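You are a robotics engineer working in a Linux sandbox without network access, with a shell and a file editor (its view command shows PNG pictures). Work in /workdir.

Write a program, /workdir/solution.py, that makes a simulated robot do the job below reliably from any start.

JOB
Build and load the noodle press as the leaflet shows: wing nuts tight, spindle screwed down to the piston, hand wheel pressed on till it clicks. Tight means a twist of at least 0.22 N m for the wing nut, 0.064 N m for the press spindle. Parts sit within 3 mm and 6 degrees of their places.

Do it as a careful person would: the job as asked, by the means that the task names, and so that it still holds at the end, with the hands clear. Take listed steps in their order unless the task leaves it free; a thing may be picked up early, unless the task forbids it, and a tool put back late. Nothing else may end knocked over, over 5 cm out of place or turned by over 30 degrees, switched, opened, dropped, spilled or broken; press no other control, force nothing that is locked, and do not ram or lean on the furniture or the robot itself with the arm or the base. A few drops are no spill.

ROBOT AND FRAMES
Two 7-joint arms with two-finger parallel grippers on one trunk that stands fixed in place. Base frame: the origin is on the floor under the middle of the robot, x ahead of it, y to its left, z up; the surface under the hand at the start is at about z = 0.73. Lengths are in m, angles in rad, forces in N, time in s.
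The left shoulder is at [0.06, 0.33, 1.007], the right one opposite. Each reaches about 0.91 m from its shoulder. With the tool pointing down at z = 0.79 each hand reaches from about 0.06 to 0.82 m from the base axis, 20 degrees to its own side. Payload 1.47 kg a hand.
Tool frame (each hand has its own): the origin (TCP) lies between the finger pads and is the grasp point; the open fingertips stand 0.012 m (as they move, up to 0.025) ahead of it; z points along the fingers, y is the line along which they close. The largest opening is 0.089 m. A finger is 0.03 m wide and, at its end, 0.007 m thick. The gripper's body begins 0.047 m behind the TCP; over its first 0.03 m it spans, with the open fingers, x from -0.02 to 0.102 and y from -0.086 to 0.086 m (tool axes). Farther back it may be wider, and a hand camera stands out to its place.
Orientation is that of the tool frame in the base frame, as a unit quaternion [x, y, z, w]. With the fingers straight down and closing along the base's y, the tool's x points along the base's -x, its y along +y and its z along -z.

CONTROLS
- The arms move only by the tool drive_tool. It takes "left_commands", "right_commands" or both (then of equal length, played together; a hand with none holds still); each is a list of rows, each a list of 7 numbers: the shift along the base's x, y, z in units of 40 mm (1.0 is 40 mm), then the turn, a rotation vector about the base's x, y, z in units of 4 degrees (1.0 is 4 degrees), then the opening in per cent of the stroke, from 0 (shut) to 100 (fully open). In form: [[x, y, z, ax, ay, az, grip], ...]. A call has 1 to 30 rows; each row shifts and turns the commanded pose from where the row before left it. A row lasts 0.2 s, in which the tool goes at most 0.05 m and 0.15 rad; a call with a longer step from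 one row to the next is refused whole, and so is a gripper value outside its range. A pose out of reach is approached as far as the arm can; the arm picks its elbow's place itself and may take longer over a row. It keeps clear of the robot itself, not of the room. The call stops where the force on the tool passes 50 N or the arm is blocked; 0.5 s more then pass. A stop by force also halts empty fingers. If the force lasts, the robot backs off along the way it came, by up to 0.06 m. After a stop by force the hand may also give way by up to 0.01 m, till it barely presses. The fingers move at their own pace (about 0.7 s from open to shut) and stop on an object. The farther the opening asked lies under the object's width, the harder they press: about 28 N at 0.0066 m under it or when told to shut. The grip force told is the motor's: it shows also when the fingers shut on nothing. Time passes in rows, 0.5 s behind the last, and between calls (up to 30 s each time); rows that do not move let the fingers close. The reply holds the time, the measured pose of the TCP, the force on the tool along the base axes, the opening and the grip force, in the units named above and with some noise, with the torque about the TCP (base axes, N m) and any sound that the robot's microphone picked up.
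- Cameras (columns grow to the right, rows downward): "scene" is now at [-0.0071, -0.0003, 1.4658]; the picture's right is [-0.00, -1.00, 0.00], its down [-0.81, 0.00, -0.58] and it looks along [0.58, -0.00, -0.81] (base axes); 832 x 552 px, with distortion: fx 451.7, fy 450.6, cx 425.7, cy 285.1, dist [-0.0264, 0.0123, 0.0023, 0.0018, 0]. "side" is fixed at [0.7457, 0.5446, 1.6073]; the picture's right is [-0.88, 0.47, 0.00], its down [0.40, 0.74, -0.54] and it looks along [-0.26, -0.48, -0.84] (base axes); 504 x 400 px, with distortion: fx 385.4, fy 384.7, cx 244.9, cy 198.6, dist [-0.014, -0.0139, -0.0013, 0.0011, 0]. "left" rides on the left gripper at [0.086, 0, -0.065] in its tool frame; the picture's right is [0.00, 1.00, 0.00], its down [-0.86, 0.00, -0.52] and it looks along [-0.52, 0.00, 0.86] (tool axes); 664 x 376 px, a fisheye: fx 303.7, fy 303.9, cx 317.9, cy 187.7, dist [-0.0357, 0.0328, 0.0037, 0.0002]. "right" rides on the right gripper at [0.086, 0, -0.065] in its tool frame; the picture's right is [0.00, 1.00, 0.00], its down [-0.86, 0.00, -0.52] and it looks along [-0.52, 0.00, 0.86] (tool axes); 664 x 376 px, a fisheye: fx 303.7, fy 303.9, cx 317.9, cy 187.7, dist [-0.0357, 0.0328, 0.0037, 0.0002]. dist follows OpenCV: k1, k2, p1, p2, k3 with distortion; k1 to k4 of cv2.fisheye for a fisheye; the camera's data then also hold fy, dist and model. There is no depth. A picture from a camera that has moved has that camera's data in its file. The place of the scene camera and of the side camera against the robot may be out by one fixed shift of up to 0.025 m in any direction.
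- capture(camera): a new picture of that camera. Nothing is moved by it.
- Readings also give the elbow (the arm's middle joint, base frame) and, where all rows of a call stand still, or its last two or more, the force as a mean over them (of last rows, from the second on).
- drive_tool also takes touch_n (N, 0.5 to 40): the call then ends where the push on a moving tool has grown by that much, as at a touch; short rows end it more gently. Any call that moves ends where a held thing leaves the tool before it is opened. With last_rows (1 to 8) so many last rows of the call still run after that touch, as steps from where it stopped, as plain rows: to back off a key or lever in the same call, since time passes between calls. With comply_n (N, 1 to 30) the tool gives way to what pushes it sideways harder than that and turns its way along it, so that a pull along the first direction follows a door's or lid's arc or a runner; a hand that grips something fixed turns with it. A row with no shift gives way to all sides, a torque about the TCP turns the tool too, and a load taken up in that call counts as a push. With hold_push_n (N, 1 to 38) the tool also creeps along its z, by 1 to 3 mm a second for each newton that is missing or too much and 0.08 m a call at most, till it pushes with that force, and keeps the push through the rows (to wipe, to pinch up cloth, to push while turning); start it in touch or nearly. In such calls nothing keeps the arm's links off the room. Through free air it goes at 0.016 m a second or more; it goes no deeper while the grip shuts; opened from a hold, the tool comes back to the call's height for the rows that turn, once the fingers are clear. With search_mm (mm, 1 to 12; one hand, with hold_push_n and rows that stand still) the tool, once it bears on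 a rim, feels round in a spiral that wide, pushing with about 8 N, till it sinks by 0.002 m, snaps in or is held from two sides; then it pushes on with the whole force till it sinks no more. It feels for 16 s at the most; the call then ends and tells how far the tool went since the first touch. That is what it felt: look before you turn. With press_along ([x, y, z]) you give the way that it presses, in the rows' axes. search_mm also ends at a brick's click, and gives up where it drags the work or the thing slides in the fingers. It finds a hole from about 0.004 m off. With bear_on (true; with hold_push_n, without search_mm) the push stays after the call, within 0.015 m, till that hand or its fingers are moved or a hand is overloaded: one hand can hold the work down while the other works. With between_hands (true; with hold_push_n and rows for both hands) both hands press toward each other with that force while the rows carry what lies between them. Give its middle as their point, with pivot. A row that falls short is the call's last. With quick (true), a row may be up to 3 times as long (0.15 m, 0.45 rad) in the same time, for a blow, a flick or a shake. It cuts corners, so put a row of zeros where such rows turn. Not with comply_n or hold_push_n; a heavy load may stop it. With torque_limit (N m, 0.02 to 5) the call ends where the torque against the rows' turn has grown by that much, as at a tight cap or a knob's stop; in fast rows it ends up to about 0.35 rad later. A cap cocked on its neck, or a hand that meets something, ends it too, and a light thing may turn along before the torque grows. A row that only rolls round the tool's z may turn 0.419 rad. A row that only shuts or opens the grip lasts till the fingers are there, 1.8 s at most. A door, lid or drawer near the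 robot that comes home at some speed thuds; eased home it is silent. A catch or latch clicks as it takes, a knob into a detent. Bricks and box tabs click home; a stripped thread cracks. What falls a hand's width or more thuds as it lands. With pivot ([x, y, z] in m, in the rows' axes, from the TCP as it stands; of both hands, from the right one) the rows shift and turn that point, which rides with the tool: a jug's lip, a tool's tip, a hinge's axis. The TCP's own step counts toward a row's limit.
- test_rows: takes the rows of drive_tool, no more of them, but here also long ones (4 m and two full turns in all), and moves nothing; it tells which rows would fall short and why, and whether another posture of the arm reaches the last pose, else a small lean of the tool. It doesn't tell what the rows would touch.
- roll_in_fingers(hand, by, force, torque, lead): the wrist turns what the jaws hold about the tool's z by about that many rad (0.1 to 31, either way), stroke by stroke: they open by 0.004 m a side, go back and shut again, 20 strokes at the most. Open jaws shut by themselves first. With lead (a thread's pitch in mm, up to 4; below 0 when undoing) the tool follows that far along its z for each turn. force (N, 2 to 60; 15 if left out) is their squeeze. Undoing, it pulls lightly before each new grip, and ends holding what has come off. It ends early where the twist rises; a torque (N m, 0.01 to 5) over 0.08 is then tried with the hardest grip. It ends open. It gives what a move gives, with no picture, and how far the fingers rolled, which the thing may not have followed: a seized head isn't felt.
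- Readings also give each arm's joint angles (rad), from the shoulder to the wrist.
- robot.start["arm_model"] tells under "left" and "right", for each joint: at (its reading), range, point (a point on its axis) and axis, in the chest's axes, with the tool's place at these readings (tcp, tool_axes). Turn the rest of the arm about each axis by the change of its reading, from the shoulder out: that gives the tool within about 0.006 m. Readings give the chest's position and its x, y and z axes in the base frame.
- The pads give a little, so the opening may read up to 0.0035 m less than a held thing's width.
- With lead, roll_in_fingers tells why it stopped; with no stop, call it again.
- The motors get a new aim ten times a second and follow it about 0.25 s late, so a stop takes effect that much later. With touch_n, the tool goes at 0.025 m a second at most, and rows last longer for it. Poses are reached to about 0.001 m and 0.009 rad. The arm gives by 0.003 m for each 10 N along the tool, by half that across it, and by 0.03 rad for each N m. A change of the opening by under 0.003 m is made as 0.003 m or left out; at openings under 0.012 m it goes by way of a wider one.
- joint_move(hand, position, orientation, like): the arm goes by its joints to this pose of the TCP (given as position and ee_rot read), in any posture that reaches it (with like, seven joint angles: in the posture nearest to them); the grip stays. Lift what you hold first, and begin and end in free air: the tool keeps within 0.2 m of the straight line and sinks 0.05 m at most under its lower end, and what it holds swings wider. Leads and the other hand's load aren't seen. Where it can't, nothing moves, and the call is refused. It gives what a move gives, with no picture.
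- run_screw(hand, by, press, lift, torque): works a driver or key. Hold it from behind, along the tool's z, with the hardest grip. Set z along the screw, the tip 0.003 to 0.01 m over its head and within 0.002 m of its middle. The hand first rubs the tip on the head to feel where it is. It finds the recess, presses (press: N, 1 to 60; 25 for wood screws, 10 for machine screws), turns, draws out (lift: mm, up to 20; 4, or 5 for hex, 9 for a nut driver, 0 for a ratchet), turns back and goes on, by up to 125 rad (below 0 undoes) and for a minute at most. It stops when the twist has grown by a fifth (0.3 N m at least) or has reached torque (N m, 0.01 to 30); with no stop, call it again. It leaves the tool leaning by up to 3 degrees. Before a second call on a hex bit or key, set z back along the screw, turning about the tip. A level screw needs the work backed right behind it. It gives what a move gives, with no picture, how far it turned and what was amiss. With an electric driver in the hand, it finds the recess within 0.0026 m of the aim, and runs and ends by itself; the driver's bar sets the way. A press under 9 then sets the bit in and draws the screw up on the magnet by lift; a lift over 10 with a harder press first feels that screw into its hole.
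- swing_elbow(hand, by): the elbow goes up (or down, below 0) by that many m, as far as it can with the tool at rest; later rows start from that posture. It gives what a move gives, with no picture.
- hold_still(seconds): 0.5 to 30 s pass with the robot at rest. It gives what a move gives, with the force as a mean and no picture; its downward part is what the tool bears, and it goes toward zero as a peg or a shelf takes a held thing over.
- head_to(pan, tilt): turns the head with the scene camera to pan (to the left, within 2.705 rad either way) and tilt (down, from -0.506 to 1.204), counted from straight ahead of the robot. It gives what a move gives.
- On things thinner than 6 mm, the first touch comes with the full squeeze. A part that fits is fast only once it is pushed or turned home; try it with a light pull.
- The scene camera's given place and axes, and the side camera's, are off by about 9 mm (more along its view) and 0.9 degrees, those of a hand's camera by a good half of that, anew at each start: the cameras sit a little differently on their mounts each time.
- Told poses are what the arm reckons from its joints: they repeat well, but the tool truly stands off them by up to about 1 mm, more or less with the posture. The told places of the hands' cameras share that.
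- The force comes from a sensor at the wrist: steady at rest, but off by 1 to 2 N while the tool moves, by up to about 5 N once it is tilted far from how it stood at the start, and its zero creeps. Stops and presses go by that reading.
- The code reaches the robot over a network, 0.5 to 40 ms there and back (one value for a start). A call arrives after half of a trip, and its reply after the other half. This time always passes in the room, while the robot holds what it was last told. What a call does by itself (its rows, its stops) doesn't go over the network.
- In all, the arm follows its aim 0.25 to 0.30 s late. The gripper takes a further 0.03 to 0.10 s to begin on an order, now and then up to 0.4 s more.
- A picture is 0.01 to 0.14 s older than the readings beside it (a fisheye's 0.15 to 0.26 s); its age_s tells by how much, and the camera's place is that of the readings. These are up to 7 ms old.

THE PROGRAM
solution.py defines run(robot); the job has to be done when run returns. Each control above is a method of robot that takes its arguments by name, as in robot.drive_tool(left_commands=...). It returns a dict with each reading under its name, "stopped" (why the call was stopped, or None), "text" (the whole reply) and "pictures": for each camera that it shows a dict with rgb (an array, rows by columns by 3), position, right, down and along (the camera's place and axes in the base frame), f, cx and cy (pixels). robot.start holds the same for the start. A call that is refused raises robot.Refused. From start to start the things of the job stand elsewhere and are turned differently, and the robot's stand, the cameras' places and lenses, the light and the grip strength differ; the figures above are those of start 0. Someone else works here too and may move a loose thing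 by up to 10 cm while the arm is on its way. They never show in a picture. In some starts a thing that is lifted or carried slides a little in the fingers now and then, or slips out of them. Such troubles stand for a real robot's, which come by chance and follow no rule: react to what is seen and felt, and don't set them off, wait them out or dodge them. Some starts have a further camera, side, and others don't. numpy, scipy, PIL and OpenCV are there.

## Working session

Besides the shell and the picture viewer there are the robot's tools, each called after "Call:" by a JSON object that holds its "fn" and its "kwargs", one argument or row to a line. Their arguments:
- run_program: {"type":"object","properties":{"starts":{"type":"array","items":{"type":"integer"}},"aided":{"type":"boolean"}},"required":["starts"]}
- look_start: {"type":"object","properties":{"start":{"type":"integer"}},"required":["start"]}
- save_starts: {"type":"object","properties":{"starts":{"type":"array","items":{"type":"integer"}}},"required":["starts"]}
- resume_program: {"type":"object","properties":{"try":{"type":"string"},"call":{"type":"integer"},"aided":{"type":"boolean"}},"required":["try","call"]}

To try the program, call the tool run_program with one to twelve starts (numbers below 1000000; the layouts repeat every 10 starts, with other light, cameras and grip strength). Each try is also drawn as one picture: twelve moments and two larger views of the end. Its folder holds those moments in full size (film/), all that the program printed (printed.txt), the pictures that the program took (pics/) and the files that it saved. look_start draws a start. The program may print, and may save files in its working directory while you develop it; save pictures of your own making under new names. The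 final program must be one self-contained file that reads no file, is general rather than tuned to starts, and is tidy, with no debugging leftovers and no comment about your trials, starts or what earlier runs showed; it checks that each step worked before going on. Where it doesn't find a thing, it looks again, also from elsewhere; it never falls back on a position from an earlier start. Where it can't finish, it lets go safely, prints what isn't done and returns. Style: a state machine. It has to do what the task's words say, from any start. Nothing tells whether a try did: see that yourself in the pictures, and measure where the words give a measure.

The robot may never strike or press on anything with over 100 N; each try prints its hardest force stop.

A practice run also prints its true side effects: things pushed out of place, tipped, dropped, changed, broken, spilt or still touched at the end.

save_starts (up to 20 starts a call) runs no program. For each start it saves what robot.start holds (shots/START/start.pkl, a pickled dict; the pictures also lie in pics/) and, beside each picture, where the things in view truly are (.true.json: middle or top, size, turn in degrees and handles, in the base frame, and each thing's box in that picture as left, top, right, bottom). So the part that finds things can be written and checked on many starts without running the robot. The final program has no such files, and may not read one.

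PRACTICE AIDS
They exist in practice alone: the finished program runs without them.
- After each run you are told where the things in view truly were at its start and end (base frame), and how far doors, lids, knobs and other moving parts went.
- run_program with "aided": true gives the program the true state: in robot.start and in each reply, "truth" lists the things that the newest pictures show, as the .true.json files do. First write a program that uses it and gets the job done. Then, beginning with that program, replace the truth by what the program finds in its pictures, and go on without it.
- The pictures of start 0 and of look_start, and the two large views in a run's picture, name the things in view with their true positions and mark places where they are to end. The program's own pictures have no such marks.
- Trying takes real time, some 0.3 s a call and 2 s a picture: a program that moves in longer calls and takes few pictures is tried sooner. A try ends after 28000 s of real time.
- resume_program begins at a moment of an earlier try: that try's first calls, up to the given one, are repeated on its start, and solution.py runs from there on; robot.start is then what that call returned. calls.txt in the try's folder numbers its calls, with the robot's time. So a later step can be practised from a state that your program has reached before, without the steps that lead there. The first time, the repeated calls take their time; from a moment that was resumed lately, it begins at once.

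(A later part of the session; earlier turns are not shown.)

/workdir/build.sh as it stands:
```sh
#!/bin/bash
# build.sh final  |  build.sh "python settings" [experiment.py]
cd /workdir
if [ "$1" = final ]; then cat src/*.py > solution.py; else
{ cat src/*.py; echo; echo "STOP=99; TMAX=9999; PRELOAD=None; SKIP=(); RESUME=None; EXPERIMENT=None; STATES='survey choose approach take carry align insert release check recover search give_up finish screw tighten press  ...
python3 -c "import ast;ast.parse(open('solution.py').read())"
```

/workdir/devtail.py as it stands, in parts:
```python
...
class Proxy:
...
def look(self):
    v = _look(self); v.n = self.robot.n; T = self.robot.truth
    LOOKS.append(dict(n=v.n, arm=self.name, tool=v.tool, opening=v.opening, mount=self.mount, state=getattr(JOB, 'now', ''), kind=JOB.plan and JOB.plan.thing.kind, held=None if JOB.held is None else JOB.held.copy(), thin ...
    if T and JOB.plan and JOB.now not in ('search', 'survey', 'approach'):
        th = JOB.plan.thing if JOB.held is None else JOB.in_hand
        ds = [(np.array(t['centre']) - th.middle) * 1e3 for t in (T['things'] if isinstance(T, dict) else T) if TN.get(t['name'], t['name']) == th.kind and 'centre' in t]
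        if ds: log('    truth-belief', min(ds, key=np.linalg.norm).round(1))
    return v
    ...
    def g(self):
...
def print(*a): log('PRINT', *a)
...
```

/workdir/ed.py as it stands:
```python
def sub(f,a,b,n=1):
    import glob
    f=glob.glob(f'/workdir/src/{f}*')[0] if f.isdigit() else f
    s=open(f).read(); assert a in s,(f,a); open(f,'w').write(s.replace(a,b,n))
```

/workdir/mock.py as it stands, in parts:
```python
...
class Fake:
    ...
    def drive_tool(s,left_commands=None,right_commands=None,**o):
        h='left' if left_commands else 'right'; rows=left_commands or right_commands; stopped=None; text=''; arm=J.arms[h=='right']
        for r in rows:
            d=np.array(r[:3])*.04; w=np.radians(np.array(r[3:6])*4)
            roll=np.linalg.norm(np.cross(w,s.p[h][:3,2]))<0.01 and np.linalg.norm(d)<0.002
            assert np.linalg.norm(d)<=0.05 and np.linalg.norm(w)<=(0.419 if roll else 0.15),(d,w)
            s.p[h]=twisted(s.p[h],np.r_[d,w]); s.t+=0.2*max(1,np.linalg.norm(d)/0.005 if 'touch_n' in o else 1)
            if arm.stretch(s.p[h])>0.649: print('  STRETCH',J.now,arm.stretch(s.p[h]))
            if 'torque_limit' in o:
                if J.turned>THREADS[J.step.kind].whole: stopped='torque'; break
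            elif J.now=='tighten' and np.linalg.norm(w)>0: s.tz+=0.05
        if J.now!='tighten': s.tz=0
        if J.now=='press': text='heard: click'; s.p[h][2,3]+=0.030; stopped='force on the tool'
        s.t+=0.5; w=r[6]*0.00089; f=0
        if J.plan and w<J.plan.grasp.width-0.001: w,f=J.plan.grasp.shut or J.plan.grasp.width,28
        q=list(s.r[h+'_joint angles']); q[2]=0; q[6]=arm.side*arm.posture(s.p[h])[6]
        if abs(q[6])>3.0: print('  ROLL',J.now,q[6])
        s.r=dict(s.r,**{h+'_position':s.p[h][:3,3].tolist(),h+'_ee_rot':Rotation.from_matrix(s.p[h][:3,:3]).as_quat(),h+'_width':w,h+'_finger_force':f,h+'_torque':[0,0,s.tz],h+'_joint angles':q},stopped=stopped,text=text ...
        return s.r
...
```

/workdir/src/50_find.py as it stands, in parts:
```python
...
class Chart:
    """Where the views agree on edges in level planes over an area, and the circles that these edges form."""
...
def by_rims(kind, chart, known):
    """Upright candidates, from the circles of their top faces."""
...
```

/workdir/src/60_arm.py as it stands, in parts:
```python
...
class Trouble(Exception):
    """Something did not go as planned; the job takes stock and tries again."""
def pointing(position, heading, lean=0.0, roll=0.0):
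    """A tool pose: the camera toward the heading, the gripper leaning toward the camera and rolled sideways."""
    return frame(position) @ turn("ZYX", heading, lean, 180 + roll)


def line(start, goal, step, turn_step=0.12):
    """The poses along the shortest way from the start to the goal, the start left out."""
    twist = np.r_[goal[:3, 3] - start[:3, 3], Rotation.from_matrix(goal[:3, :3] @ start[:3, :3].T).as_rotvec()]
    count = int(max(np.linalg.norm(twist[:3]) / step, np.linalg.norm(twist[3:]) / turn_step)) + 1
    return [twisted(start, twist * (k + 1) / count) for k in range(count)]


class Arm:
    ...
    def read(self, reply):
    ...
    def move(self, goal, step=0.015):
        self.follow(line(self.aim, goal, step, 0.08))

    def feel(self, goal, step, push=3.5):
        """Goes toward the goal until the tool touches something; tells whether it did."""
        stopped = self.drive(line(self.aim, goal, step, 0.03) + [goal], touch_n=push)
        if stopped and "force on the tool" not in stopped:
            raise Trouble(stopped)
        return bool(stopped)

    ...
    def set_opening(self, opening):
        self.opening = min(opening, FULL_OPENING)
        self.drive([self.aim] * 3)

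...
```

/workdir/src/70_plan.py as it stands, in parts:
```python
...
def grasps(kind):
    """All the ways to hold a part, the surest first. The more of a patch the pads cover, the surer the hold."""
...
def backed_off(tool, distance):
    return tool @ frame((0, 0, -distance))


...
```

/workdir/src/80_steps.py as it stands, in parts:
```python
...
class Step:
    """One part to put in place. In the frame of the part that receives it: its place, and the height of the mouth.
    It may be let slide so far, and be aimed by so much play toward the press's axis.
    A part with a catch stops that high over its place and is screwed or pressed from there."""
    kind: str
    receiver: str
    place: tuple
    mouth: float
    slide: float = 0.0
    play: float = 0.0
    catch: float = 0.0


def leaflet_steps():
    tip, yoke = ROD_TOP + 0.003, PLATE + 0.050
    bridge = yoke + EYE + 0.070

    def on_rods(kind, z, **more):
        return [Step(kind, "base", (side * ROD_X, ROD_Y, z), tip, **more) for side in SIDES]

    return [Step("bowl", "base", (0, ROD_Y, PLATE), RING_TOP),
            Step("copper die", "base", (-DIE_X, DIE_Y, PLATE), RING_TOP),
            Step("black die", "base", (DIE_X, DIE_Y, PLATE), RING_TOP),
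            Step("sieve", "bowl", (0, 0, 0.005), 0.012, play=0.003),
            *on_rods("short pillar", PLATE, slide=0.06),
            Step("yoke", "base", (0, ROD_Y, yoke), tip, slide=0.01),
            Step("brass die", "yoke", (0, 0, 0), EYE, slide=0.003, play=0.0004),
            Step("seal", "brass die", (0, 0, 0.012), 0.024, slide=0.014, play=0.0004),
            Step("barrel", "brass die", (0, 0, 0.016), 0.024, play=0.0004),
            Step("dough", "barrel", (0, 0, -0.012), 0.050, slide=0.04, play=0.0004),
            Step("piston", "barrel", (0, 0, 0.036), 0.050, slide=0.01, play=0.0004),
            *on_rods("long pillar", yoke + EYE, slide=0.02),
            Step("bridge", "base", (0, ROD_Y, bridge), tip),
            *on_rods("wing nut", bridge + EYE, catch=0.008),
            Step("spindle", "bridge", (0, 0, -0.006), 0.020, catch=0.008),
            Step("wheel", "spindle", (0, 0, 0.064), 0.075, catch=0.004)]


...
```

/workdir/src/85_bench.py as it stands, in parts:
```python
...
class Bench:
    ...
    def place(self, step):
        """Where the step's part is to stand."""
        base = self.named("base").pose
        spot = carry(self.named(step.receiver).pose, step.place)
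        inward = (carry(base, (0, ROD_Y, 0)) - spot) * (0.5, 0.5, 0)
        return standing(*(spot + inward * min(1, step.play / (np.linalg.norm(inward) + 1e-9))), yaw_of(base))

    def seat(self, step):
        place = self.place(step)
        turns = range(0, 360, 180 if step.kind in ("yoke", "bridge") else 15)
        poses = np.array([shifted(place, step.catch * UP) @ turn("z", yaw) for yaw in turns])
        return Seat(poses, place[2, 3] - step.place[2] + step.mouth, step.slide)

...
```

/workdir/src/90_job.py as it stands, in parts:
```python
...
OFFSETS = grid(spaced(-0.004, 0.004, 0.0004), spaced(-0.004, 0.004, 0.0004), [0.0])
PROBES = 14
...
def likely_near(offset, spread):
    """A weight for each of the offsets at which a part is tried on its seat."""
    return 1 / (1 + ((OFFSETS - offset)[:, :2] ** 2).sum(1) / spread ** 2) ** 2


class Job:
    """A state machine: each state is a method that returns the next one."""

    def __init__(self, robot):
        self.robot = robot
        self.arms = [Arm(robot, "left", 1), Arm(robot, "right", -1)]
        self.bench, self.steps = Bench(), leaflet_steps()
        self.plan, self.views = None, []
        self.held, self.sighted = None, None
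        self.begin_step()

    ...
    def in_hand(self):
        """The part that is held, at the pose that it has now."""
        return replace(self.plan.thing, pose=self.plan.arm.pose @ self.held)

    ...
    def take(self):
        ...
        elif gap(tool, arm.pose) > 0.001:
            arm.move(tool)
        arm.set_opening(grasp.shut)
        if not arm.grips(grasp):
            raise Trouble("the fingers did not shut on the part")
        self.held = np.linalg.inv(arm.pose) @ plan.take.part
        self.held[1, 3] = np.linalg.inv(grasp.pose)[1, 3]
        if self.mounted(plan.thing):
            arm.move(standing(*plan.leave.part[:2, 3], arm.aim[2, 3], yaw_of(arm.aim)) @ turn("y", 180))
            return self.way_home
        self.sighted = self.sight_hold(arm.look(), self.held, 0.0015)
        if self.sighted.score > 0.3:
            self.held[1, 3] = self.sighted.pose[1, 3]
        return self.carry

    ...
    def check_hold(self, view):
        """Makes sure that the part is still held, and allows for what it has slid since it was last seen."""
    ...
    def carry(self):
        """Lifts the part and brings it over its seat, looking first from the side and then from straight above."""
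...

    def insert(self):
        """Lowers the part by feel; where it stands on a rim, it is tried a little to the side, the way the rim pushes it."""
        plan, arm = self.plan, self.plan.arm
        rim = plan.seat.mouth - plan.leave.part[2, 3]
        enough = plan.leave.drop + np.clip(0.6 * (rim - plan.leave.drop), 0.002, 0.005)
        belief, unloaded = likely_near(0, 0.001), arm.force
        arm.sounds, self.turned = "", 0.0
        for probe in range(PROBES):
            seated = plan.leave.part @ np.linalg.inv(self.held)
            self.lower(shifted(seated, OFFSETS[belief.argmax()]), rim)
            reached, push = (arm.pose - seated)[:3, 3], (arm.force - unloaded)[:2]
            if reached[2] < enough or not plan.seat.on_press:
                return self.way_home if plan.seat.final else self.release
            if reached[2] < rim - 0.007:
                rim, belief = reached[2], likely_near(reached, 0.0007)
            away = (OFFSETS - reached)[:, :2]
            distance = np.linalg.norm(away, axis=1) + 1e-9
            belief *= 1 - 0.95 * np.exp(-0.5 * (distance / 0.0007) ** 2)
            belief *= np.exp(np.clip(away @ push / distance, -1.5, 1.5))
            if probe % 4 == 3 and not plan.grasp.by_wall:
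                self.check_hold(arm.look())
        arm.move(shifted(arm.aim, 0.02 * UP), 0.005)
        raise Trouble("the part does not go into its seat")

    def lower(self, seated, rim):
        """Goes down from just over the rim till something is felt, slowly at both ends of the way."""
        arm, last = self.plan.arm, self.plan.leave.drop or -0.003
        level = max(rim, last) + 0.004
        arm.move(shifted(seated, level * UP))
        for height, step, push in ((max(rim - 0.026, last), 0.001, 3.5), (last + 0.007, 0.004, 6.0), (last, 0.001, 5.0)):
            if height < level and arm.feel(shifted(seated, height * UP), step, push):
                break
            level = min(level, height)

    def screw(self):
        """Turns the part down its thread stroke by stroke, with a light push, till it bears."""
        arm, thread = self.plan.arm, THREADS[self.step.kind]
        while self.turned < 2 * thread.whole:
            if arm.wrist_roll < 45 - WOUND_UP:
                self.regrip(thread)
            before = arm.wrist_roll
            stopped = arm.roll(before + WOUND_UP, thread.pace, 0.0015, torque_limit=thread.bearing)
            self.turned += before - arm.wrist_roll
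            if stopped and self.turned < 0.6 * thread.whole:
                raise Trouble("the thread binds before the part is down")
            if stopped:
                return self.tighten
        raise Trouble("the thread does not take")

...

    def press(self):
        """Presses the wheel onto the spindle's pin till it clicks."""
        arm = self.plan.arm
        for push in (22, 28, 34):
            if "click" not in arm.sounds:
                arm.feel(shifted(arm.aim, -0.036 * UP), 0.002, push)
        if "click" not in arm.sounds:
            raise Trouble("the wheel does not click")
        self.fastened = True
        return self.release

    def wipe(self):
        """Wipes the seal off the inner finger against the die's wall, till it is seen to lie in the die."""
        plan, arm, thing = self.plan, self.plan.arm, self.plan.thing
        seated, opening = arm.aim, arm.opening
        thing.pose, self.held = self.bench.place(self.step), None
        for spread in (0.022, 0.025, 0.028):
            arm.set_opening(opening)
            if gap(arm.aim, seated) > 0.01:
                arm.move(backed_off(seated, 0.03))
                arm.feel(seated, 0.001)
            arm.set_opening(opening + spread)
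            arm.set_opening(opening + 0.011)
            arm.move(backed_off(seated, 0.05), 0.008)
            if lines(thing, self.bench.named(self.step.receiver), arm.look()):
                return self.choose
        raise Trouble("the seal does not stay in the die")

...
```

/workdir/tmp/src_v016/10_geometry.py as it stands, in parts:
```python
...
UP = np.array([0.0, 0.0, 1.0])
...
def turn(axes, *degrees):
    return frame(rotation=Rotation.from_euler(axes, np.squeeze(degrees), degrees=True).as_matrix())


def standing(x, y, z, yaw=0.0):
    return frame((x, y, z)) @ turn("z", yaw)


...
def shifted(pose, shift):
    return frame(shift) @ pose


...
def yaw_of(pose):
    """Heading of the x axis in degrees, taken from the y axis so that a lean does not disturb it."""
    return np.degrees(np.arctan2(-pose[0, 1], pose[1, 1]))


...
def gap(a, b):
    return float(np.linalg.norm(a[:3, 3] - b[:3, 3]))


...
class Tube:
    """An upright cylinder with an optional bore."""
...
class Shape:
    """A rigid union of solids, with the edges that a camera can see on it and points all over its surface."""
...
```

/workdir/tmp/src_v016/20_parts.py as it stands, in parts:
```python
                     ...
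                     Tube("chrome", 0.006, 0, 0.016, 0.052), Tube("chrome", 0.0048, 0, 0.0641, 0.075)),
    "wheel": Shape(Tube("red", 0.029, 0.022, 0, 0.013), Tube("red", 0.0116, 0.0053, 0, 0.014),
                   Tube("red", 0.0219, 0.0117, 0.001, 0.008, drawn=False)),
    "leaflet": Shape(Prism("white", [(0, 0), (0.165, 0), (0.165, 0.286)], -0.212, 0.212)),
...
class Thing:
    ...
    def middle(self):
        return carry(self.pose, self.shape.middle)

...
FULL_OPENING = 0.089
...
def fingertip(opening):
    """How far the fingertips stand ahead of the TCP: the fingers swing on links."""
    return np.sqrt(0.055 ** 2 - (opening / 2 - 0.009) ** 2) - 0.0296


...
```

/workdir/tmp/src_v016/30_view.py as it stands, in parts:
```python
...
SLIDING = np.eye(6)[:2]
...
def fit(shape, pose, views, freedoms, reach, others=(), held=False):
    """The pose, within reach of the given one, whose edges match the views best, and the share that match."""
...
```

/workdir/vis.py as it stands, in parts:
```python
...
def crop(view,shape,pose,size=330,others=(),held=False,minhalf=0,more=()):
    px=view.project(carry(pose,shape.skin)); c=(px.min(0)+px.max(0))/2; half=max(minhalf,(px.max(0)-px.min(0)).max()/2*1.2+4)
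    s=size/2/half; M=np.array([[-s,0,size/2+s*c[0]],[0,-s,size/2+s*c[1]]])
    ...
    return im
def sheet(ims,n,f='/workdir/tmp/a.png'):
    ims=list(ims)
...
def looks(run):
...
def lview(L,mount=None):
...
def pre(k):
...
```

View /workdir/tmp/a.png

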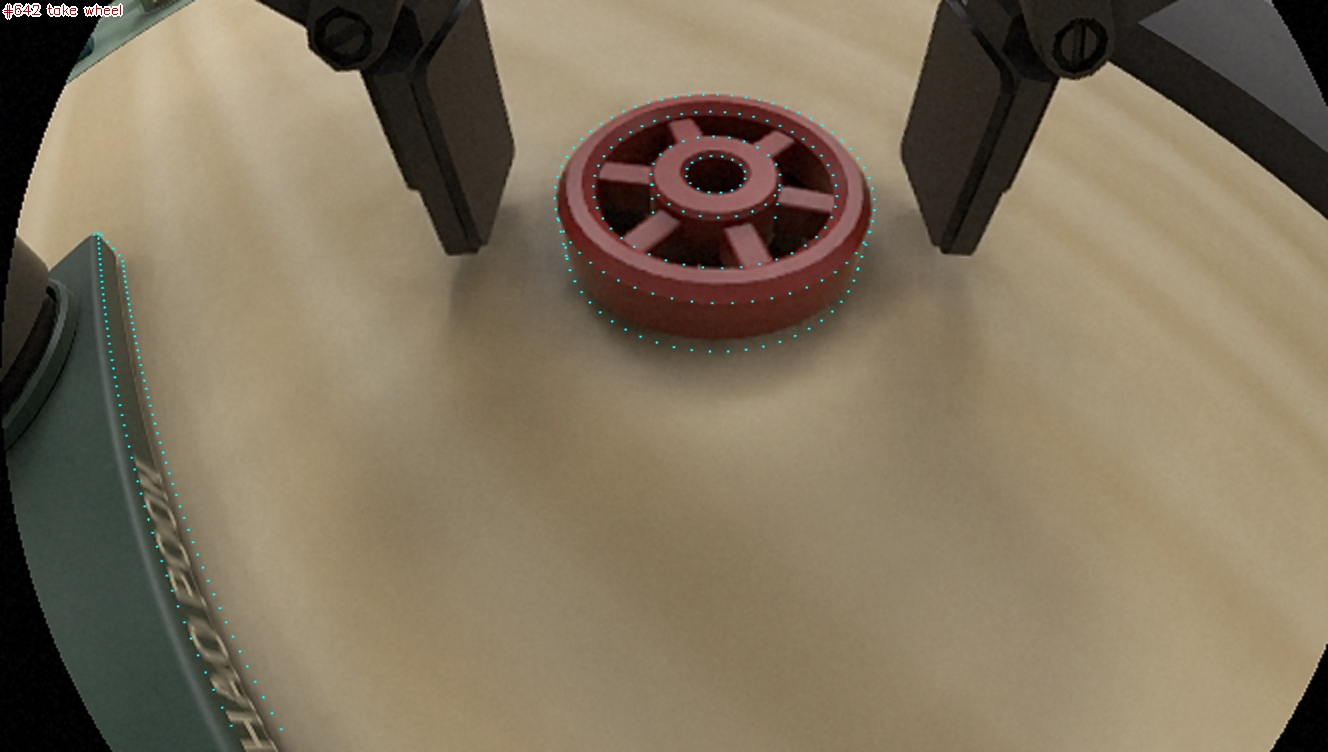

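```bash
cd /workdir && export OMP_NUM_THREADS=1 OPENBLAS_NUM_THREADS=1; cat > t17.py <<'EOF'
exec(open('/workdir/vis.py').read())
Ls=looks('018_start9')
G=[[583,587],[638,642],[674,678],[715,719],[770,774]]
V=[[lview(Ls[n]) for n in g] for g in G]
P=[[p for k,p in Ls[g[1]]['things'] if k=='wheel'][0] for g in G]
def shape(p):
    ro,ri,lo,hi,ch,top,ho,hb,hh=np.array(p)/1e3
    return Shape(Tube('red',ro,ri,lo,hi),Tube('red',ro-ch,ri+ch,hi+1e-4,top),Tube('red',ho,hb,0,hh),Tube('red',ri-1e-4,ho+1e-4,0.001,0.008,drawn=False))
def sc(p,show=False):
    S=shape(p); r=[fit(S,q,v,SLIDING,0.0015) for v,q in zip(V,P)]
    if show:
        for (pose,s),v,q in zip(r,V,P): print(round(s,2),((pose-q)[:2,3]*1e3).round(2),[((fit(S,pose,[w],SLIDING,0.0015)[0]-pose)[:2,3]*1e3).round(2) for w in v])
    return np.mean([s for _,s in r])
p=[29,22,2,12,2,14,11.6,5.3,14]; best=sc(p,True)
for step in (.6,.3,.3,.15):
    for i in range(len(p)):
        for d in (step,-step):
            while True:
                q=list(p); q[i]+=d; s=sc(q)
                if s>best+1e-3: p,best=q,s
                else: break
    print(np.round(p,2),best,flush=True)
sc(p,True)
S=shape(p); sheet([crop(v,S,fit(S,q,vs,SLIDING,0.0015)[0],450) for vs,q in list(zip(V,P))[:2] for v in vs],2)
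EOF
time python3 t17.py
```

```text
0.6 [ 0.12 -0.7 ] [array([-0.03,  0.14]), array([ 0.03, -0.09])]
0.67 [-0.44 -0.46] [array([0.15, 0.2 ]), array([-0.11, -0.11])]
0.67 [-0.29 -0.2 ] [array([-0.01, -0.03]), array([0.01, 0.02])]
0.65 [-0.1  -0.25] [array([-0.18,  0.01]), array([ 0.11, -0.01])]
0.67 [-0.18 -0.32] [array([-0.13,  0.1 ]), array([ 0.09, -0.07])]
[29.  22.   2.6 11.4  2.  14.  11.   5.9 14. ] 0.7187060293099682
[28.7 22.   2.  11.7  2.  14.  11.   6.2 14. ] 0.7525208369296927
[28.7 22.   2.  11.7  2.  14.  11.   6.2 14. ] 0.7525208369296927
[28.7  21.85  2.   11.7   2.   14.   11.    6.2  14.  ] 0.7618593143588275
0.71 [ 0.16 -0.62] [array([-0.05,  0.09]), array([ 0.03, -0.05])]
0.77 [-0.36 -0.39] [array([0.14, 0.17]), array([-0.08, -0.09])]
0.79 [-0.19 -0.12] [array([-0.05, -0.03]), array([0.03, 0.02])]
0.77 [ 0.02 -0.18] [array([-0.23, -0.02]), array([0.13, 0.01])]
0.77 [-0.08 -0.25] [array([-0.18,  0.09]), array([ 0.1 , -0.05])]
real	0m6.645s
user	0m6.521s
sys	0m0.094s
```

View /workdir/tmp/a.png

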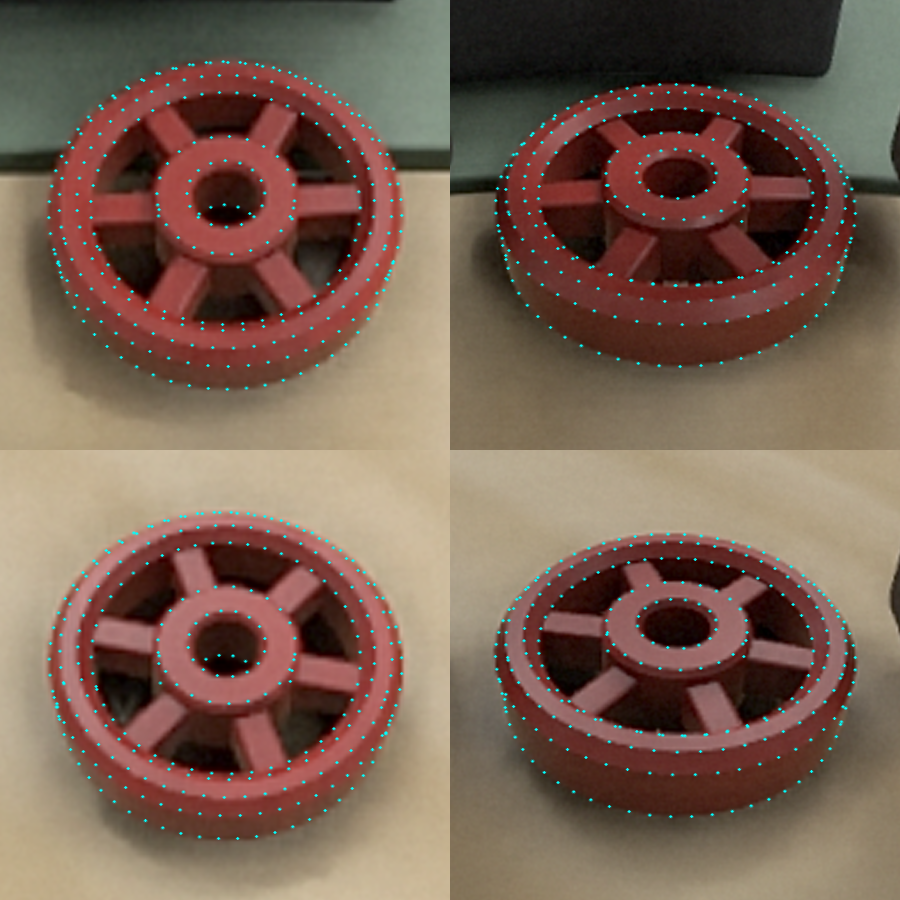

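```bash
cd /workdir && export OMP_NUM_THREADS=1 OPENBLAS_NUM_THREADS=1; cat > tmp/e1.py <<'EOF'
import sys; sys.path.insert(0,'/workdir')
from ed import sub
sub('20','''Shape(Tube("red", 0.029, 0.022, 0, 0.013), Tube("red", 0.0116, 0.0053, 0, 0.014),
                   Tube("red", 0.0219, 0.0117, 0.001, 0.008, drawn=False)),''','''Shape(Tube("red", 0.0288, 0.022, 0.002, 0.0118), Tube("red", 0.0268, 0.024, 0.012, 0.014),
                   Tube("red", 0.011, 0.006, 0, 0.014), Tube("red", 0.0218, 0.0112, 0.001, 0.008, drawn=False)),''')
sub('80','''    A part with a catch stops that high over its place and is screwed or pressed from there."""''','''    A part with a catch stops that high over its place and is screwed or pressed from there.
    The push is that with which it feels for the mouth."""''')
sub('80','''    catch: float = 0.0
''','''    catch: float = 0.0
    push: float = 3.5
''')
sub('80','''0.075, catch=0.004)]''','''0.075, catch=0.004, push=8.0)]''')
s=open('/workdir/src/90_job.py').read()
a=s.index('    def insert(self):'); b=s.index('    def screw(self):')
s=s[:a]+'''    def insert(self):
        """Lowers the part by feel; where it stands on a rim, it is tried a little to the side, the way the rim pushes it."""
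        plan, arm = self.plan, self.plan.arm
        rim = plan.seat.mouth - plan.leave.part[2, 3]
        enough = plan.leave.drop + np.clip(0.6 * (rim - plan.leave.drop), 0.002, 0.005)
        belief, unloaded, self.turned = likely_near(0, 0.0015), arm.force, 0.0
        for probe in range(PROBES):
            seated = plan.leave.part @ np.linalg.inv(self.held)
            arm.move(shifted(seated, OFFSETS[belief.argmax()] + (max(rim, plan.leave.drop) + 0.004) * UP))
            above, unloaded = arm.pose, (unloaded + arm.force) / 2
            self.lower(rim, seated[2, 3])
            reached = (arm.pose - seated)[:3, 3]
            if reached[2] < enough or not plan.seat.on_press:
                return self.way_home if plan.seat.final else self.release
            if reached[2] < rim - 0.007:
                rim, belief = reached[2], likely_near(reached, 0.001)
            belief *= after_miss(reached, 2.5 * (arm.force - unloaded)[:2] + 600 * (arm.pose - above)[:2, 3])
            if probe % 4 == 3 and not plan.grasp.by_wall:
                self.check_hold(arm.look())
        arm.move(shifted(arm.aim, 0.02 * UP), 0.005)
        raise Trouble("the part does not go into its seat")

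    def lower(self, rim, seated):
        """Goes straight down from just over the rim till something is felt, slowly at both ends of the way."""
        arm, last = self.plan.arm, self.plan.leave.drop or -0.003
        reach = self.step.push / AXIAL_STIFFNESS - 0.0027
        for height, step, push in ((max(rim - 0.026, last - reach), 0.001, self.step.push), (last + 0.007, 0.004, 6.0), (last, 0.001, 5.0)):
            descent = arm.aim[2, 3] - seated - height
            if descent > 0.0005 and arm.feel(shifted(arm.aim, -descent * UP), step, push):
                break

'''+s[b:]
open('/workdir/src/90_job.py','w').write(s)
EOF
grep -n "def lower" -A10 src/90_job.py | head -5
```

```text
299:    def lower(self, seated, rim):
300-        """Goes down from just over the rim till something is felt, slowly at both ends of the way."""
301-        arm, last = self.plan.arm, self.plan.leave.drop or -0.003
302-        level = max(rim, last) + 0.004
303-        arm.move(shifted(seated, level * UP))
```

```bash
cd /workdir && export OMP_NUM_THREADS=1 OPENBLAS_NUM_THREADS=1; cat > pr4.py <<'EOF'
import numpy as np, itertools
g=np.arange(-4,4.01,.4); O=np.stack(np.meshgrid(g,g),-1).reshape(-1,2)
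def trial(r,s0,e,ef,k,kd,cap,soft,temper,R,slide,f):
    h=r.standard_t(4,2)*.8; h=h*min(1,3/np.linalg.norm(h)); bias=r.normal(0,.25,2)
    b=1/(1+(O**2).sum(1)/s0**2)**2; L=np.zeros(len(O))
    for n in range(14):
        p0=O[(b*np.exp(L)).argmax()]+r.normal(0,.35,2); d=np.linalg.norm(h-p0); u=(h-p0)/d
        if d<.4+slide: return n+1
        p=p0+(d<R)*u*slide+r.normal(0,.2,2); F=(d<R)*u*f+bias+r.normal(0,.25,2)
        cue=k*F+kd*(p-p0); m=np.linalg.norm(cue); cue=cue*m*m/(m*m+soft)
        a=O-p; dd=np.linalg.norm(a,axis=1)+1e-9
        b=b*(1-.95*np.exp(-.5*(dd/(e+ef*np.exp(-m)))**2)); L=temper*L+np.clip(a@cue/dd,-cap,cap)
    return 30
def ev(p):
    out=[]
    for w in ((2.2,.7,.7),(4,.15,.7),(2,.15,.4)):
        r=np.random.default_rng(1); n=np.array([trial(r,*p,*w) for _ in range(300)]); out.append((n.mean(),(n>14).mean()))
    return np.array(out)
print('old',ev((1,.7,0,1,0,1.5,0,1)).round(2).tolist())
R=[(ev(p),p) for p in itertools.product((1,1.5),(.4,.6),(0,.8),(1.5,2.5),(.6,),(2,),(0,1.5),(1,.75,.5))]
R.sort(key=lambda r:r[0][:,0].mean())
for r,p in R[:10]+R[-2:]: print(p,r.round(2).tolist())
EOF
time python3 pr4.py
```

```text
old [[4.88, 0.09], [7.17, 0.11], [14.04, 0.39]]
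(1, 0.4, 0, 2.5, 0.6, 2, 0, 0.75) [[3.03, 0.04], [4.62, 0.04], [9.48, 0.22]]
(1.5, 0.4, 0, 1.5, 0.6, 2, 0, 0.75) [[3.47, 0.05], [4.63, 0.04], [9.18, 0.21]]
(1, 0.4, 0, 1.5, 0.6, 2, 0, 1) [[4.5, 0.09], [4.35, 0.03], [8.77, 0.18]]
(1.5, 0.4, 0, 2.5, 0.6, 2, 0, 0.75) [[3.7, 0.06], [4.18, 0.02], [9.92, 0.23]]
(1.5, 0.4, 0, 1.5, 0.6, 2, 0, 1) [[3.97, 0.07], [3.81, 0.01], [10.08, 0.24]]
(1, 0.4, 0, 1.5, 0.6, 2, 0, 0.75) [[3.73, 0.06], [4.6, 0.03], [9.59, 0.22]]
(1.5, 0.4, 0, 2.5, 0.6, 2, 0, 1) [[4.06, 0.08], [4.17, 0.02], [9.82, 0.25]]
(1, 0.6, 0, 1.5, 0.6, 2, 0, 1) [[3.39, 0.05], [4.9, 0.02], [9.95, 0.24]]
(1, 0.4, 0, 2.5, 0.6, 2, 0, 0.5) [[3.06, 0.04], [6.33, 0.09], [8.89, 0.18]]
(1, 0.4, 0, 2.5, 0.6, 2, 0, 1) [[4.49, 0.09], [4.53, 0.03], [9.4, 0.22]]
(1.5, 0.6, 0.8, 1.5, 0.6, 2, 1.5, 0.75) [[4.39, 0.07], [13.74, 0.4], [17.94, 0.55]]
(1.5, 0.6, 0.8, 1.5, 0.6, 2, 1.5, 0.5) [[4.64, 0.07], [14.25, 0.42], [17.66, 0.54]]
real	0m18.998s
user	0m18.870s
sys	0m0.044s
```

```bash
cd /workdir && export OMP_NUM_THREADS=1 OPENBLAS_NUM_THREADS=1; python3 - <<'EOF'
s=open('tmp/e1.py').read()
s=s[:s.index("s=open('/workdir/src/90_job.py')")]
exec(s)
sub('90','''

class Job:''','''

def after_miss(offset, cue):
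    """How a try that stood on the rim changes these weights: the mouth is not there, but rather where the cue points."""
    away = (OFFSETS - offset)[:, :2]
    distance = np.linalg.norm(away, axis=1) + 1e-9
    return (1 - 0.95 * np.exp(-0.5 * (distance / 0.00045) ** 2)) * np.exp(np.clip(away @ cue[:2] / distance, -2, 2))


class Job:''')
s=open('/workdir/src/90_job.py').read()
a=s.index('    def insert(self):'); b=s.index('    def screw(self):')
s=s[:a]+'''    def insert(self):
        """Lowers the part by feel; where it stands on a rim, it is tried a little to the side, the way the rim pushes it."""
        plan, arm = self.plan, self.plan.arm
        rim = plan.seat.mouth - plan.leave.part[2, 3]
        enough = plan.leave.drop + np.clip(0.6 * (rim - plan.leave.drop), 0.002, 0.005)
        belief, unloaded, self.turned = likely_near(0, 0.0012), arm.force, 0.0
        for probe in range(PROBES):
            seated = plan.leave.part @ np.linalg.inv(self.held)
            aimed, level = shifted(seated, OFFSETS[belief.argmax()]), max(rim, plan.leave.drop) + 0.004
            arm.move(shifted(aimed, level * UP))
            above, unloaded = arm.pose, (unloaded + arm.force) / 2
            self.lower(aimed, level)
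            reached, slid = (arm.pose - seated)[:3, 3], (arm.pose - above)[:3, 3]
            if reached[2] < enough or not plan.seat.on_press:
                return self.way_home if plan.seat.final else self.release
            if reached[2] < rim - 0.007:
                rim, belief = reached[2], likely_near(reached, 0.0008)
            belief = belief ** 0.85 * after_miss(reached, 2 * (arm.force - unloaded) + 600 * slid)
            if probe % 4 == 3 and not plan.grasp.by_wall:
                self.check_hold(arm.look())
        arm.move(shifted(arm.aim, 0.02 * UP), 0.005)
        raise Trouble("the part does not go into its seat")

    def lower(self, seated, level):
        """Goes down from this level over the seat till something is felt, slowly at both ends of the way."""
        arm, last = self.plan.arm, self.plan.leave.drop or -0.003
        for height, step, push in ((max(level - 0.03, last), 0.001, self.step.push), (last + 0.007, 0.004, 6.0), (last, 0.001, 5.0)):
            if height < level and arm.feel(shifted(seated, height * UP), step, push):
                break
            level = min(level, height)

'''+s[b:]
a=s.index('    def press(self):'); b=s.index('    def wipe(self):')
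s=s[:a]+'''    def press(self):
        """Lets go of the wheel on its pin and presses on its hub with the shut fingers till it clicks."""
        plan, arm = self.plan, self.plan.arm
        plan.thing.pose, arm.sounds = self.in_hand.pose, ""
        arm.set_opening(plan.leave.opening)
        self.held, place = None, self.bench.place(self.step)
        on_hub = pointing(carry(place, (plan.thing.shape.high[2] + fingertip(0)) * UP), yaw_of(arm.aim))
        arm.move(backed_off(on_hub, 0.016))
        arm.set_opening(0)
        for push in (25, 31, 37):
            arm.feel(backed_off(on_hub, -0.035), 0.002, push)
            self.fastened = any(sound in arm.sounds for sound in ("snap", "click"))
            if self.fastened:
                break
        arm.move(backed_off(on_hub, 0.04), 0.008)
        if not self.fastened:
            raise Trouble("the wheel does not click")
        plan.thing.pose = place
        arm.set_opening(FULL_OPENING)
        return self.check

'''+s[b:]
open('/workdir/src/90_job.py','w').write(s)
sub('mock.py',"if J.now=='press': text='heard: click'; s.p[h][2,3]+=0.030; stopped='force on the tool'","if J.now=='press' and 'touch_n' in o: text='heard: snap'; s.p[h][2,3]+=0.030; stopped='force on the tool'")
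EOF
cat > t18.py <<'EOF'
exec(open('/workdir/vis.py').read())
for k in range(10):
    T,V=pre(k); w=[t for t in T if t.kind=='wheel'][0]; K=[t for t in T if t is not w]
    ch=Chart(V,[(a-.16,a+.16) for a in w.middle[:2]]); r=by_rims('wheel',ch,K)
    print(k,[(round(t.score,2),round(gap(t.pose,w.pose)*1e3,1)) for t in r[:4]],len(grasps('wheel')),sum(not g.rough for g in grasps('wheel')))
EOF
python3 t18.py & python3 mock.py 9 4; wait
```

```text
0 [(np.float64(0.55), 0.2), (np.float64(0.01), 159.4), (np.float64(0.02), 151.0), (np.float64(0.02), 177.6)] 669 3
1 [(np.float64(0.52), 0.1), (np.float64(0.19), 101.1), (np.float64(0.02), 108.8), (np.float64(0.04), 222.3)] 669 3
2 [(np.float64(0.52), 0.2), (np.float64(0.13), 141.7), (np.float64(0.01), 164.8), (np.float64(0.06), 152.4)] 669 3
3 [(np.float64(0.55), 0.2), (np.float64(0.21), 166.3), (np.float64(0.02), 136.7), (np.float64(0.01), 199.8)] 669 3
4 [(np.float64(0.52), 0.2), (np.float64(0.06), 133.9), (np.float64(0.07), 127.0), (np.float64(0.06), 141.5)] 669 3
5 [(np.float64(0.54), 0.1), (np.float64(0.06), 119.3), (np.float64(0.15), 128.5), (np.float64(0.06), 116.2)] 669 3
6 [(np.float64(0.52), 0.2), (np.float64(0.06), 104.2), (np.float64(0.08), 200.4), (np.float64(0.18), 166.7)] 669 3
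7 [(np.float64(0.55), 0.2), (np.float64(0.04), 90.7), (np.float64(0.06), 130.3), (np.float64(0.06), 132.8)] 669 3
8 [(np.float64(0.56), 0.0), (np.float64(0.07), 123.5), (np.float64(0.06), 131.7), (np.float64(0.06), 113.4)] 669 3
9 [(np.float64(0.54), 0.3), (np.float64(0.0), 215.4), (np.float64(0.06), 104.1), (np.float64(0.0), 148.7)] 669 3
  ROLL press -3.132298532851218
  ROLL press -3.132298532851218
  ROLL press -3.132298532851216
  ROLL press -3.1322985328512143
  ROLL press -3.1322985328512143
9 built 19 sim 1066 cpu 48
  ROLL press -3.1307855664393616
  ROLL press -3.1307855664393616
  ROLL press -3.1307855664393616
  ROLL press -3.1307855664393616
  ROLL press -3.1307855664393616
4 built 19 sim 1058 cpu 38
```

```bash
cd /workdir && export OMP_NUM_THREADS=1 OPENBLAS_NUM_THREADS=1; python3 - <<'EOF'
from ed import sub
sub('60','''def line(start''','''def plumb(position, tool):
    """A tool pose that points straight down and closes along the same line as the given one."""
    return standing(*position, yaw_of(tool)) @ turn("y", 180)


def line(start''')
sub('90','''arm.move(standing(*plan.leave.part[:2, 3], arm.aim[2, 3], yaw_of(arm.aim)) @ turn("y", 180))''','''arm.move(plumb((*plan.leave.part[:2, 3], arm.aim[2, 3]), arm.aim))''')
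sub('90','''on_hub = pointing(carry(place, (plan.thing.shape.high[2] + fingertip(0)) * UP), yaw_of(arm.aim))''','''on_hub = plumb(carry(place, (plan.thing.shape.high[2] + fingertip(0)) * UP), arm.aim)''')
sub('90','backed_off(on_hub, -0.035)','backed_off(on_hub, -0.04)')
EOF
python3 mock.py 9 & python3 mock.py 6; wait; grep -a -B3 -A1 "held thing left" runs/016_start*/log.txt | cut -c1-190
```

```text
9 built 19 sim 1053 cpu 47
6 built 19 sim 1071 cpu 56
runs/016_start3/log.txt-    inhand dough 0.0015 0.27 d [ 1.17 -0.23  0.64] rot [0.   2.15 0.  ]
runs/016_start3/log.txt-carry [10] dough #638
runs/016_start3/log.txt-  #639 t1458  l n8  [0.5665, 0.44, 0.8155] F [0.28, 0.27, -0.1] T [-0.02, 0.0, 0.03] w 0.028 2.0 q [-15  21   3  -2 -11] 
runs/016_start3/log.txt:  #640 t1461  l n19  [0.4594, 0.1822, 0.9368] F [0.3, -0.1, 0.5] T [0.03, 0.0, 0.05] w 0.0272 0.1 q [ 1 -7 19  2 -9] stopped in row 13 (left hand): the held thing lef
runs/016_start3/log.txt:  TROUBLE stopped in row 13 (left hand): the held thing left the tool; the commanded pose is now the measured one
runs/016_start3/log.txt:PRINT dough: stopped in row 13 (left hand): the held thing left the tool; the commanded pose is now the measured one
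runs/016_start3/log.txt-recover [10] dough #640
--
runs/016_start4/log.txt-    truth-belief [ 0.6 -0.2 -0. ]
runs/016_start4/log.txt-    inhand black die 0.0015 0.45 d [-0.03  0.4   0.21] rot [-0.    0.01  0.  ]
runs/016_start4/log.txt-carry [2] black die #51
runs/016_start4/log.txt:  #52 t100  r n8  [0.4653, -0.3898, 0.8008] F [-0.1, -0.05, 0.19] T [0.02, 0.0, -0.01] w 0.0109 3.8 q [   9    6  -20   18 -101] stopped in row 7 (right hand): the he
runs/016_start4/log.txt:  TROUBLE stopped in row 7 (right hand): the held thing left the tool; the commanded pose is now the measured one
runs/016_start4/log.txt:PRINT black die: stopped in row 7 (right hand): the held thing left the tool; the commanded pose is now the measured one
runs/016_start4/log.txt-recover [2] black die #52
--
runs/016_start4/log.txt-    inhand yoke 0.0015 0.40 d [0.05 0.41 0.91] rot [-0.   0.3 -0. ]
runs/016_start4/log.txt-carry [6] yoke #188
runs/016_start4/log.txt-  #189 t397  r n8  [0.6842, -0.1168, 0.7938] F [-0.08, -0.08, -1.5] T [-0.06, 0.0, -0.01] w 0.0208 27.7 q [  1  52  28 -25 121] 
runs/016_start4/log.txt:  #190 t399  r n25  [0.6846, -0.117, 0.9534] F [0.3, 0.1, -0.3] T [-0.01, 0.06, -0.01] w 0.0 22.7 q [  2  45  30 -21 118] stopped in row 6 (right hand): the held thin
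runs/016_start4/log.txt:  TROUBLE stopped in row 6 (right hand): the held thing left the tool; the commanded pose is now the measured one
runs/016_start4/log.txt:PRINT yoke: stopped in row 6 (right hand): the held thing left the tool; the commanded pose is now the measured one
runs/016_start4/log.txt-recover [6] yoke #190
--
runs/016_start4/log.txt-  #380 t758  r n4  [0.7144, -0.2445, 0.7867] F [0.36, 0.06, 0.15] T [0.01, 0.08, -0.02] w 0.0328 0.1 q [  3  50   7  -6 -79] 
runs/016_start4/log.txt-  #381 t761  r n14 {'touch_n': 2.0} [0.7145, -0.2446, 0.7814] F [0.3, -0.2, 0.3] T [0.02, 0.06, -0.01] w 0.0328 0.2 q [  3  50   7  -6 -79] stopped in row 11 (right h
runs/016_start4/log.txt-  #382 t762  r n4  [0.7142, -0.2443, 0.7823] F [0.36, -0.19, 0.21] T [-0.02, 0.05, -0.02] w 0.0328 0.1 q [  3  49   7  -6 -79] 
runs/016_start4/log.txt:  #383 t764  r n3  [0.7142, -0.2443, 0.7825] F [0.37, -0.16, 0.78] T [0.03, 0.07, -0.01] w 0.0 22.5 q [  3  49   7  -6 -79] stopped in row 3 (right hand): the held th
runs/016_start4/log.txt-  TROUBLE the fingers did not shut on the part
--
runs/016_start6/log.txt-    inhand seal 0.0015 0.56 d [-0.18  1.33 -1.68] rot [-0.   -1.46 -0.  ]
runs/016_start6/log.txt-carry [8] seal #196
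runs/016_start6/log.txt-  #197 t421  r n8  [0.7194, -0.2412, 0.8161] F [-0.05, 0.12, 0.49] T [-0.01, 0.03, -0.01] w 0.0111 28.2 q [ -5  50  19 -16 -63] 
runs/016_start6/log.txt:  #198 t424  r n21  [0.5714, -0.0457, 0.9606] F [-0.6, 0.5, 0.8] T [-0.05, -0.07, -0.01] w 0.0 22.8 q [ 12  24  21  -9 -14] stopped in row 14 (right hand): the held t
runs/016_start6/log.txt:  TROUBLE stopped in row 14 (right hand): the held thing left the tool; the commanded pose is now the measured one
runs/016_start6/log.txt:PRINT seal: stopped in row 14 (right hand): the held thing left the tool; the commanded pose is now the measured one
runs/016_start6/log.txt-recover [8] seal #198
--
runs/016_start8/log.txt-  #303 t600  r n4  [0.7228, -0.3431, 0.7868] F [-0.43, -0.18, -0.21] T [0.01, -0.02, -0.01] w 0.0336 0.0 q [  0  50  -1   2 -91] 
runs/016_start8/log.txt-  #304 t602  r n14 {'touch_n': 2.0} [0.7225, -0.3431, 0.7824] F [-0.5, -0.3, 0.2] T [0.01, -0.08, 0.0] w 0.0336 0.0 q [  0  50  -2   1 -90] stopped in row 8 (right ha
runs/016_start8/log.txt-  #305 t604  r n4  [0.7225, -0.3431, 0.7824] F [-0.5, -0.33, 0.11] T [0.03, -0.07, 0.0] w 0.0336 0.1 q [  0  50  -2   1 -90] 
runs/016_start8/log.txt:  #306 t605  r n3  [0.7226, -0.343, 0.7827] F [-0.68, -0.28, 0.64] T [-0.01, -0.09, 0.0] w 0.0 22.2 q [  0  50  -2   1 -90] stopped in row 3 (right hand): the held th
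runs/016_start8/log.txt-  TROUBLE the fingers did not shut on the part
--
runs/016_start9/log.txt-  #223 capture
runs/016_start9/log.txt-    truth-belief [0.5 1.4 0. ]
runs/016_start9/log.txt-    fit dough 0.40 d [-0.65  0.01  0.  ] rot [0. 0. 0.] at [0.6989, 0.1206, 0.73]
runs/016_start9/log.txt:  #224 t469  l n3  [0.6997, 0.1204, 0.7801] F [-0.04, 0.03, 0.42] T [0.0, -0.01, 0.02] w 0.0285 3.2 q [  5  55  21 -19  12] stopped in row 3 (left hand): the held thi
runs/016_start9/log.txt-  #225 capture
```

```bash
cd /workdir && cp -r src tmp/src_v019 && ./build.sh "TMAX=2300"
```

```text
(no output)
```

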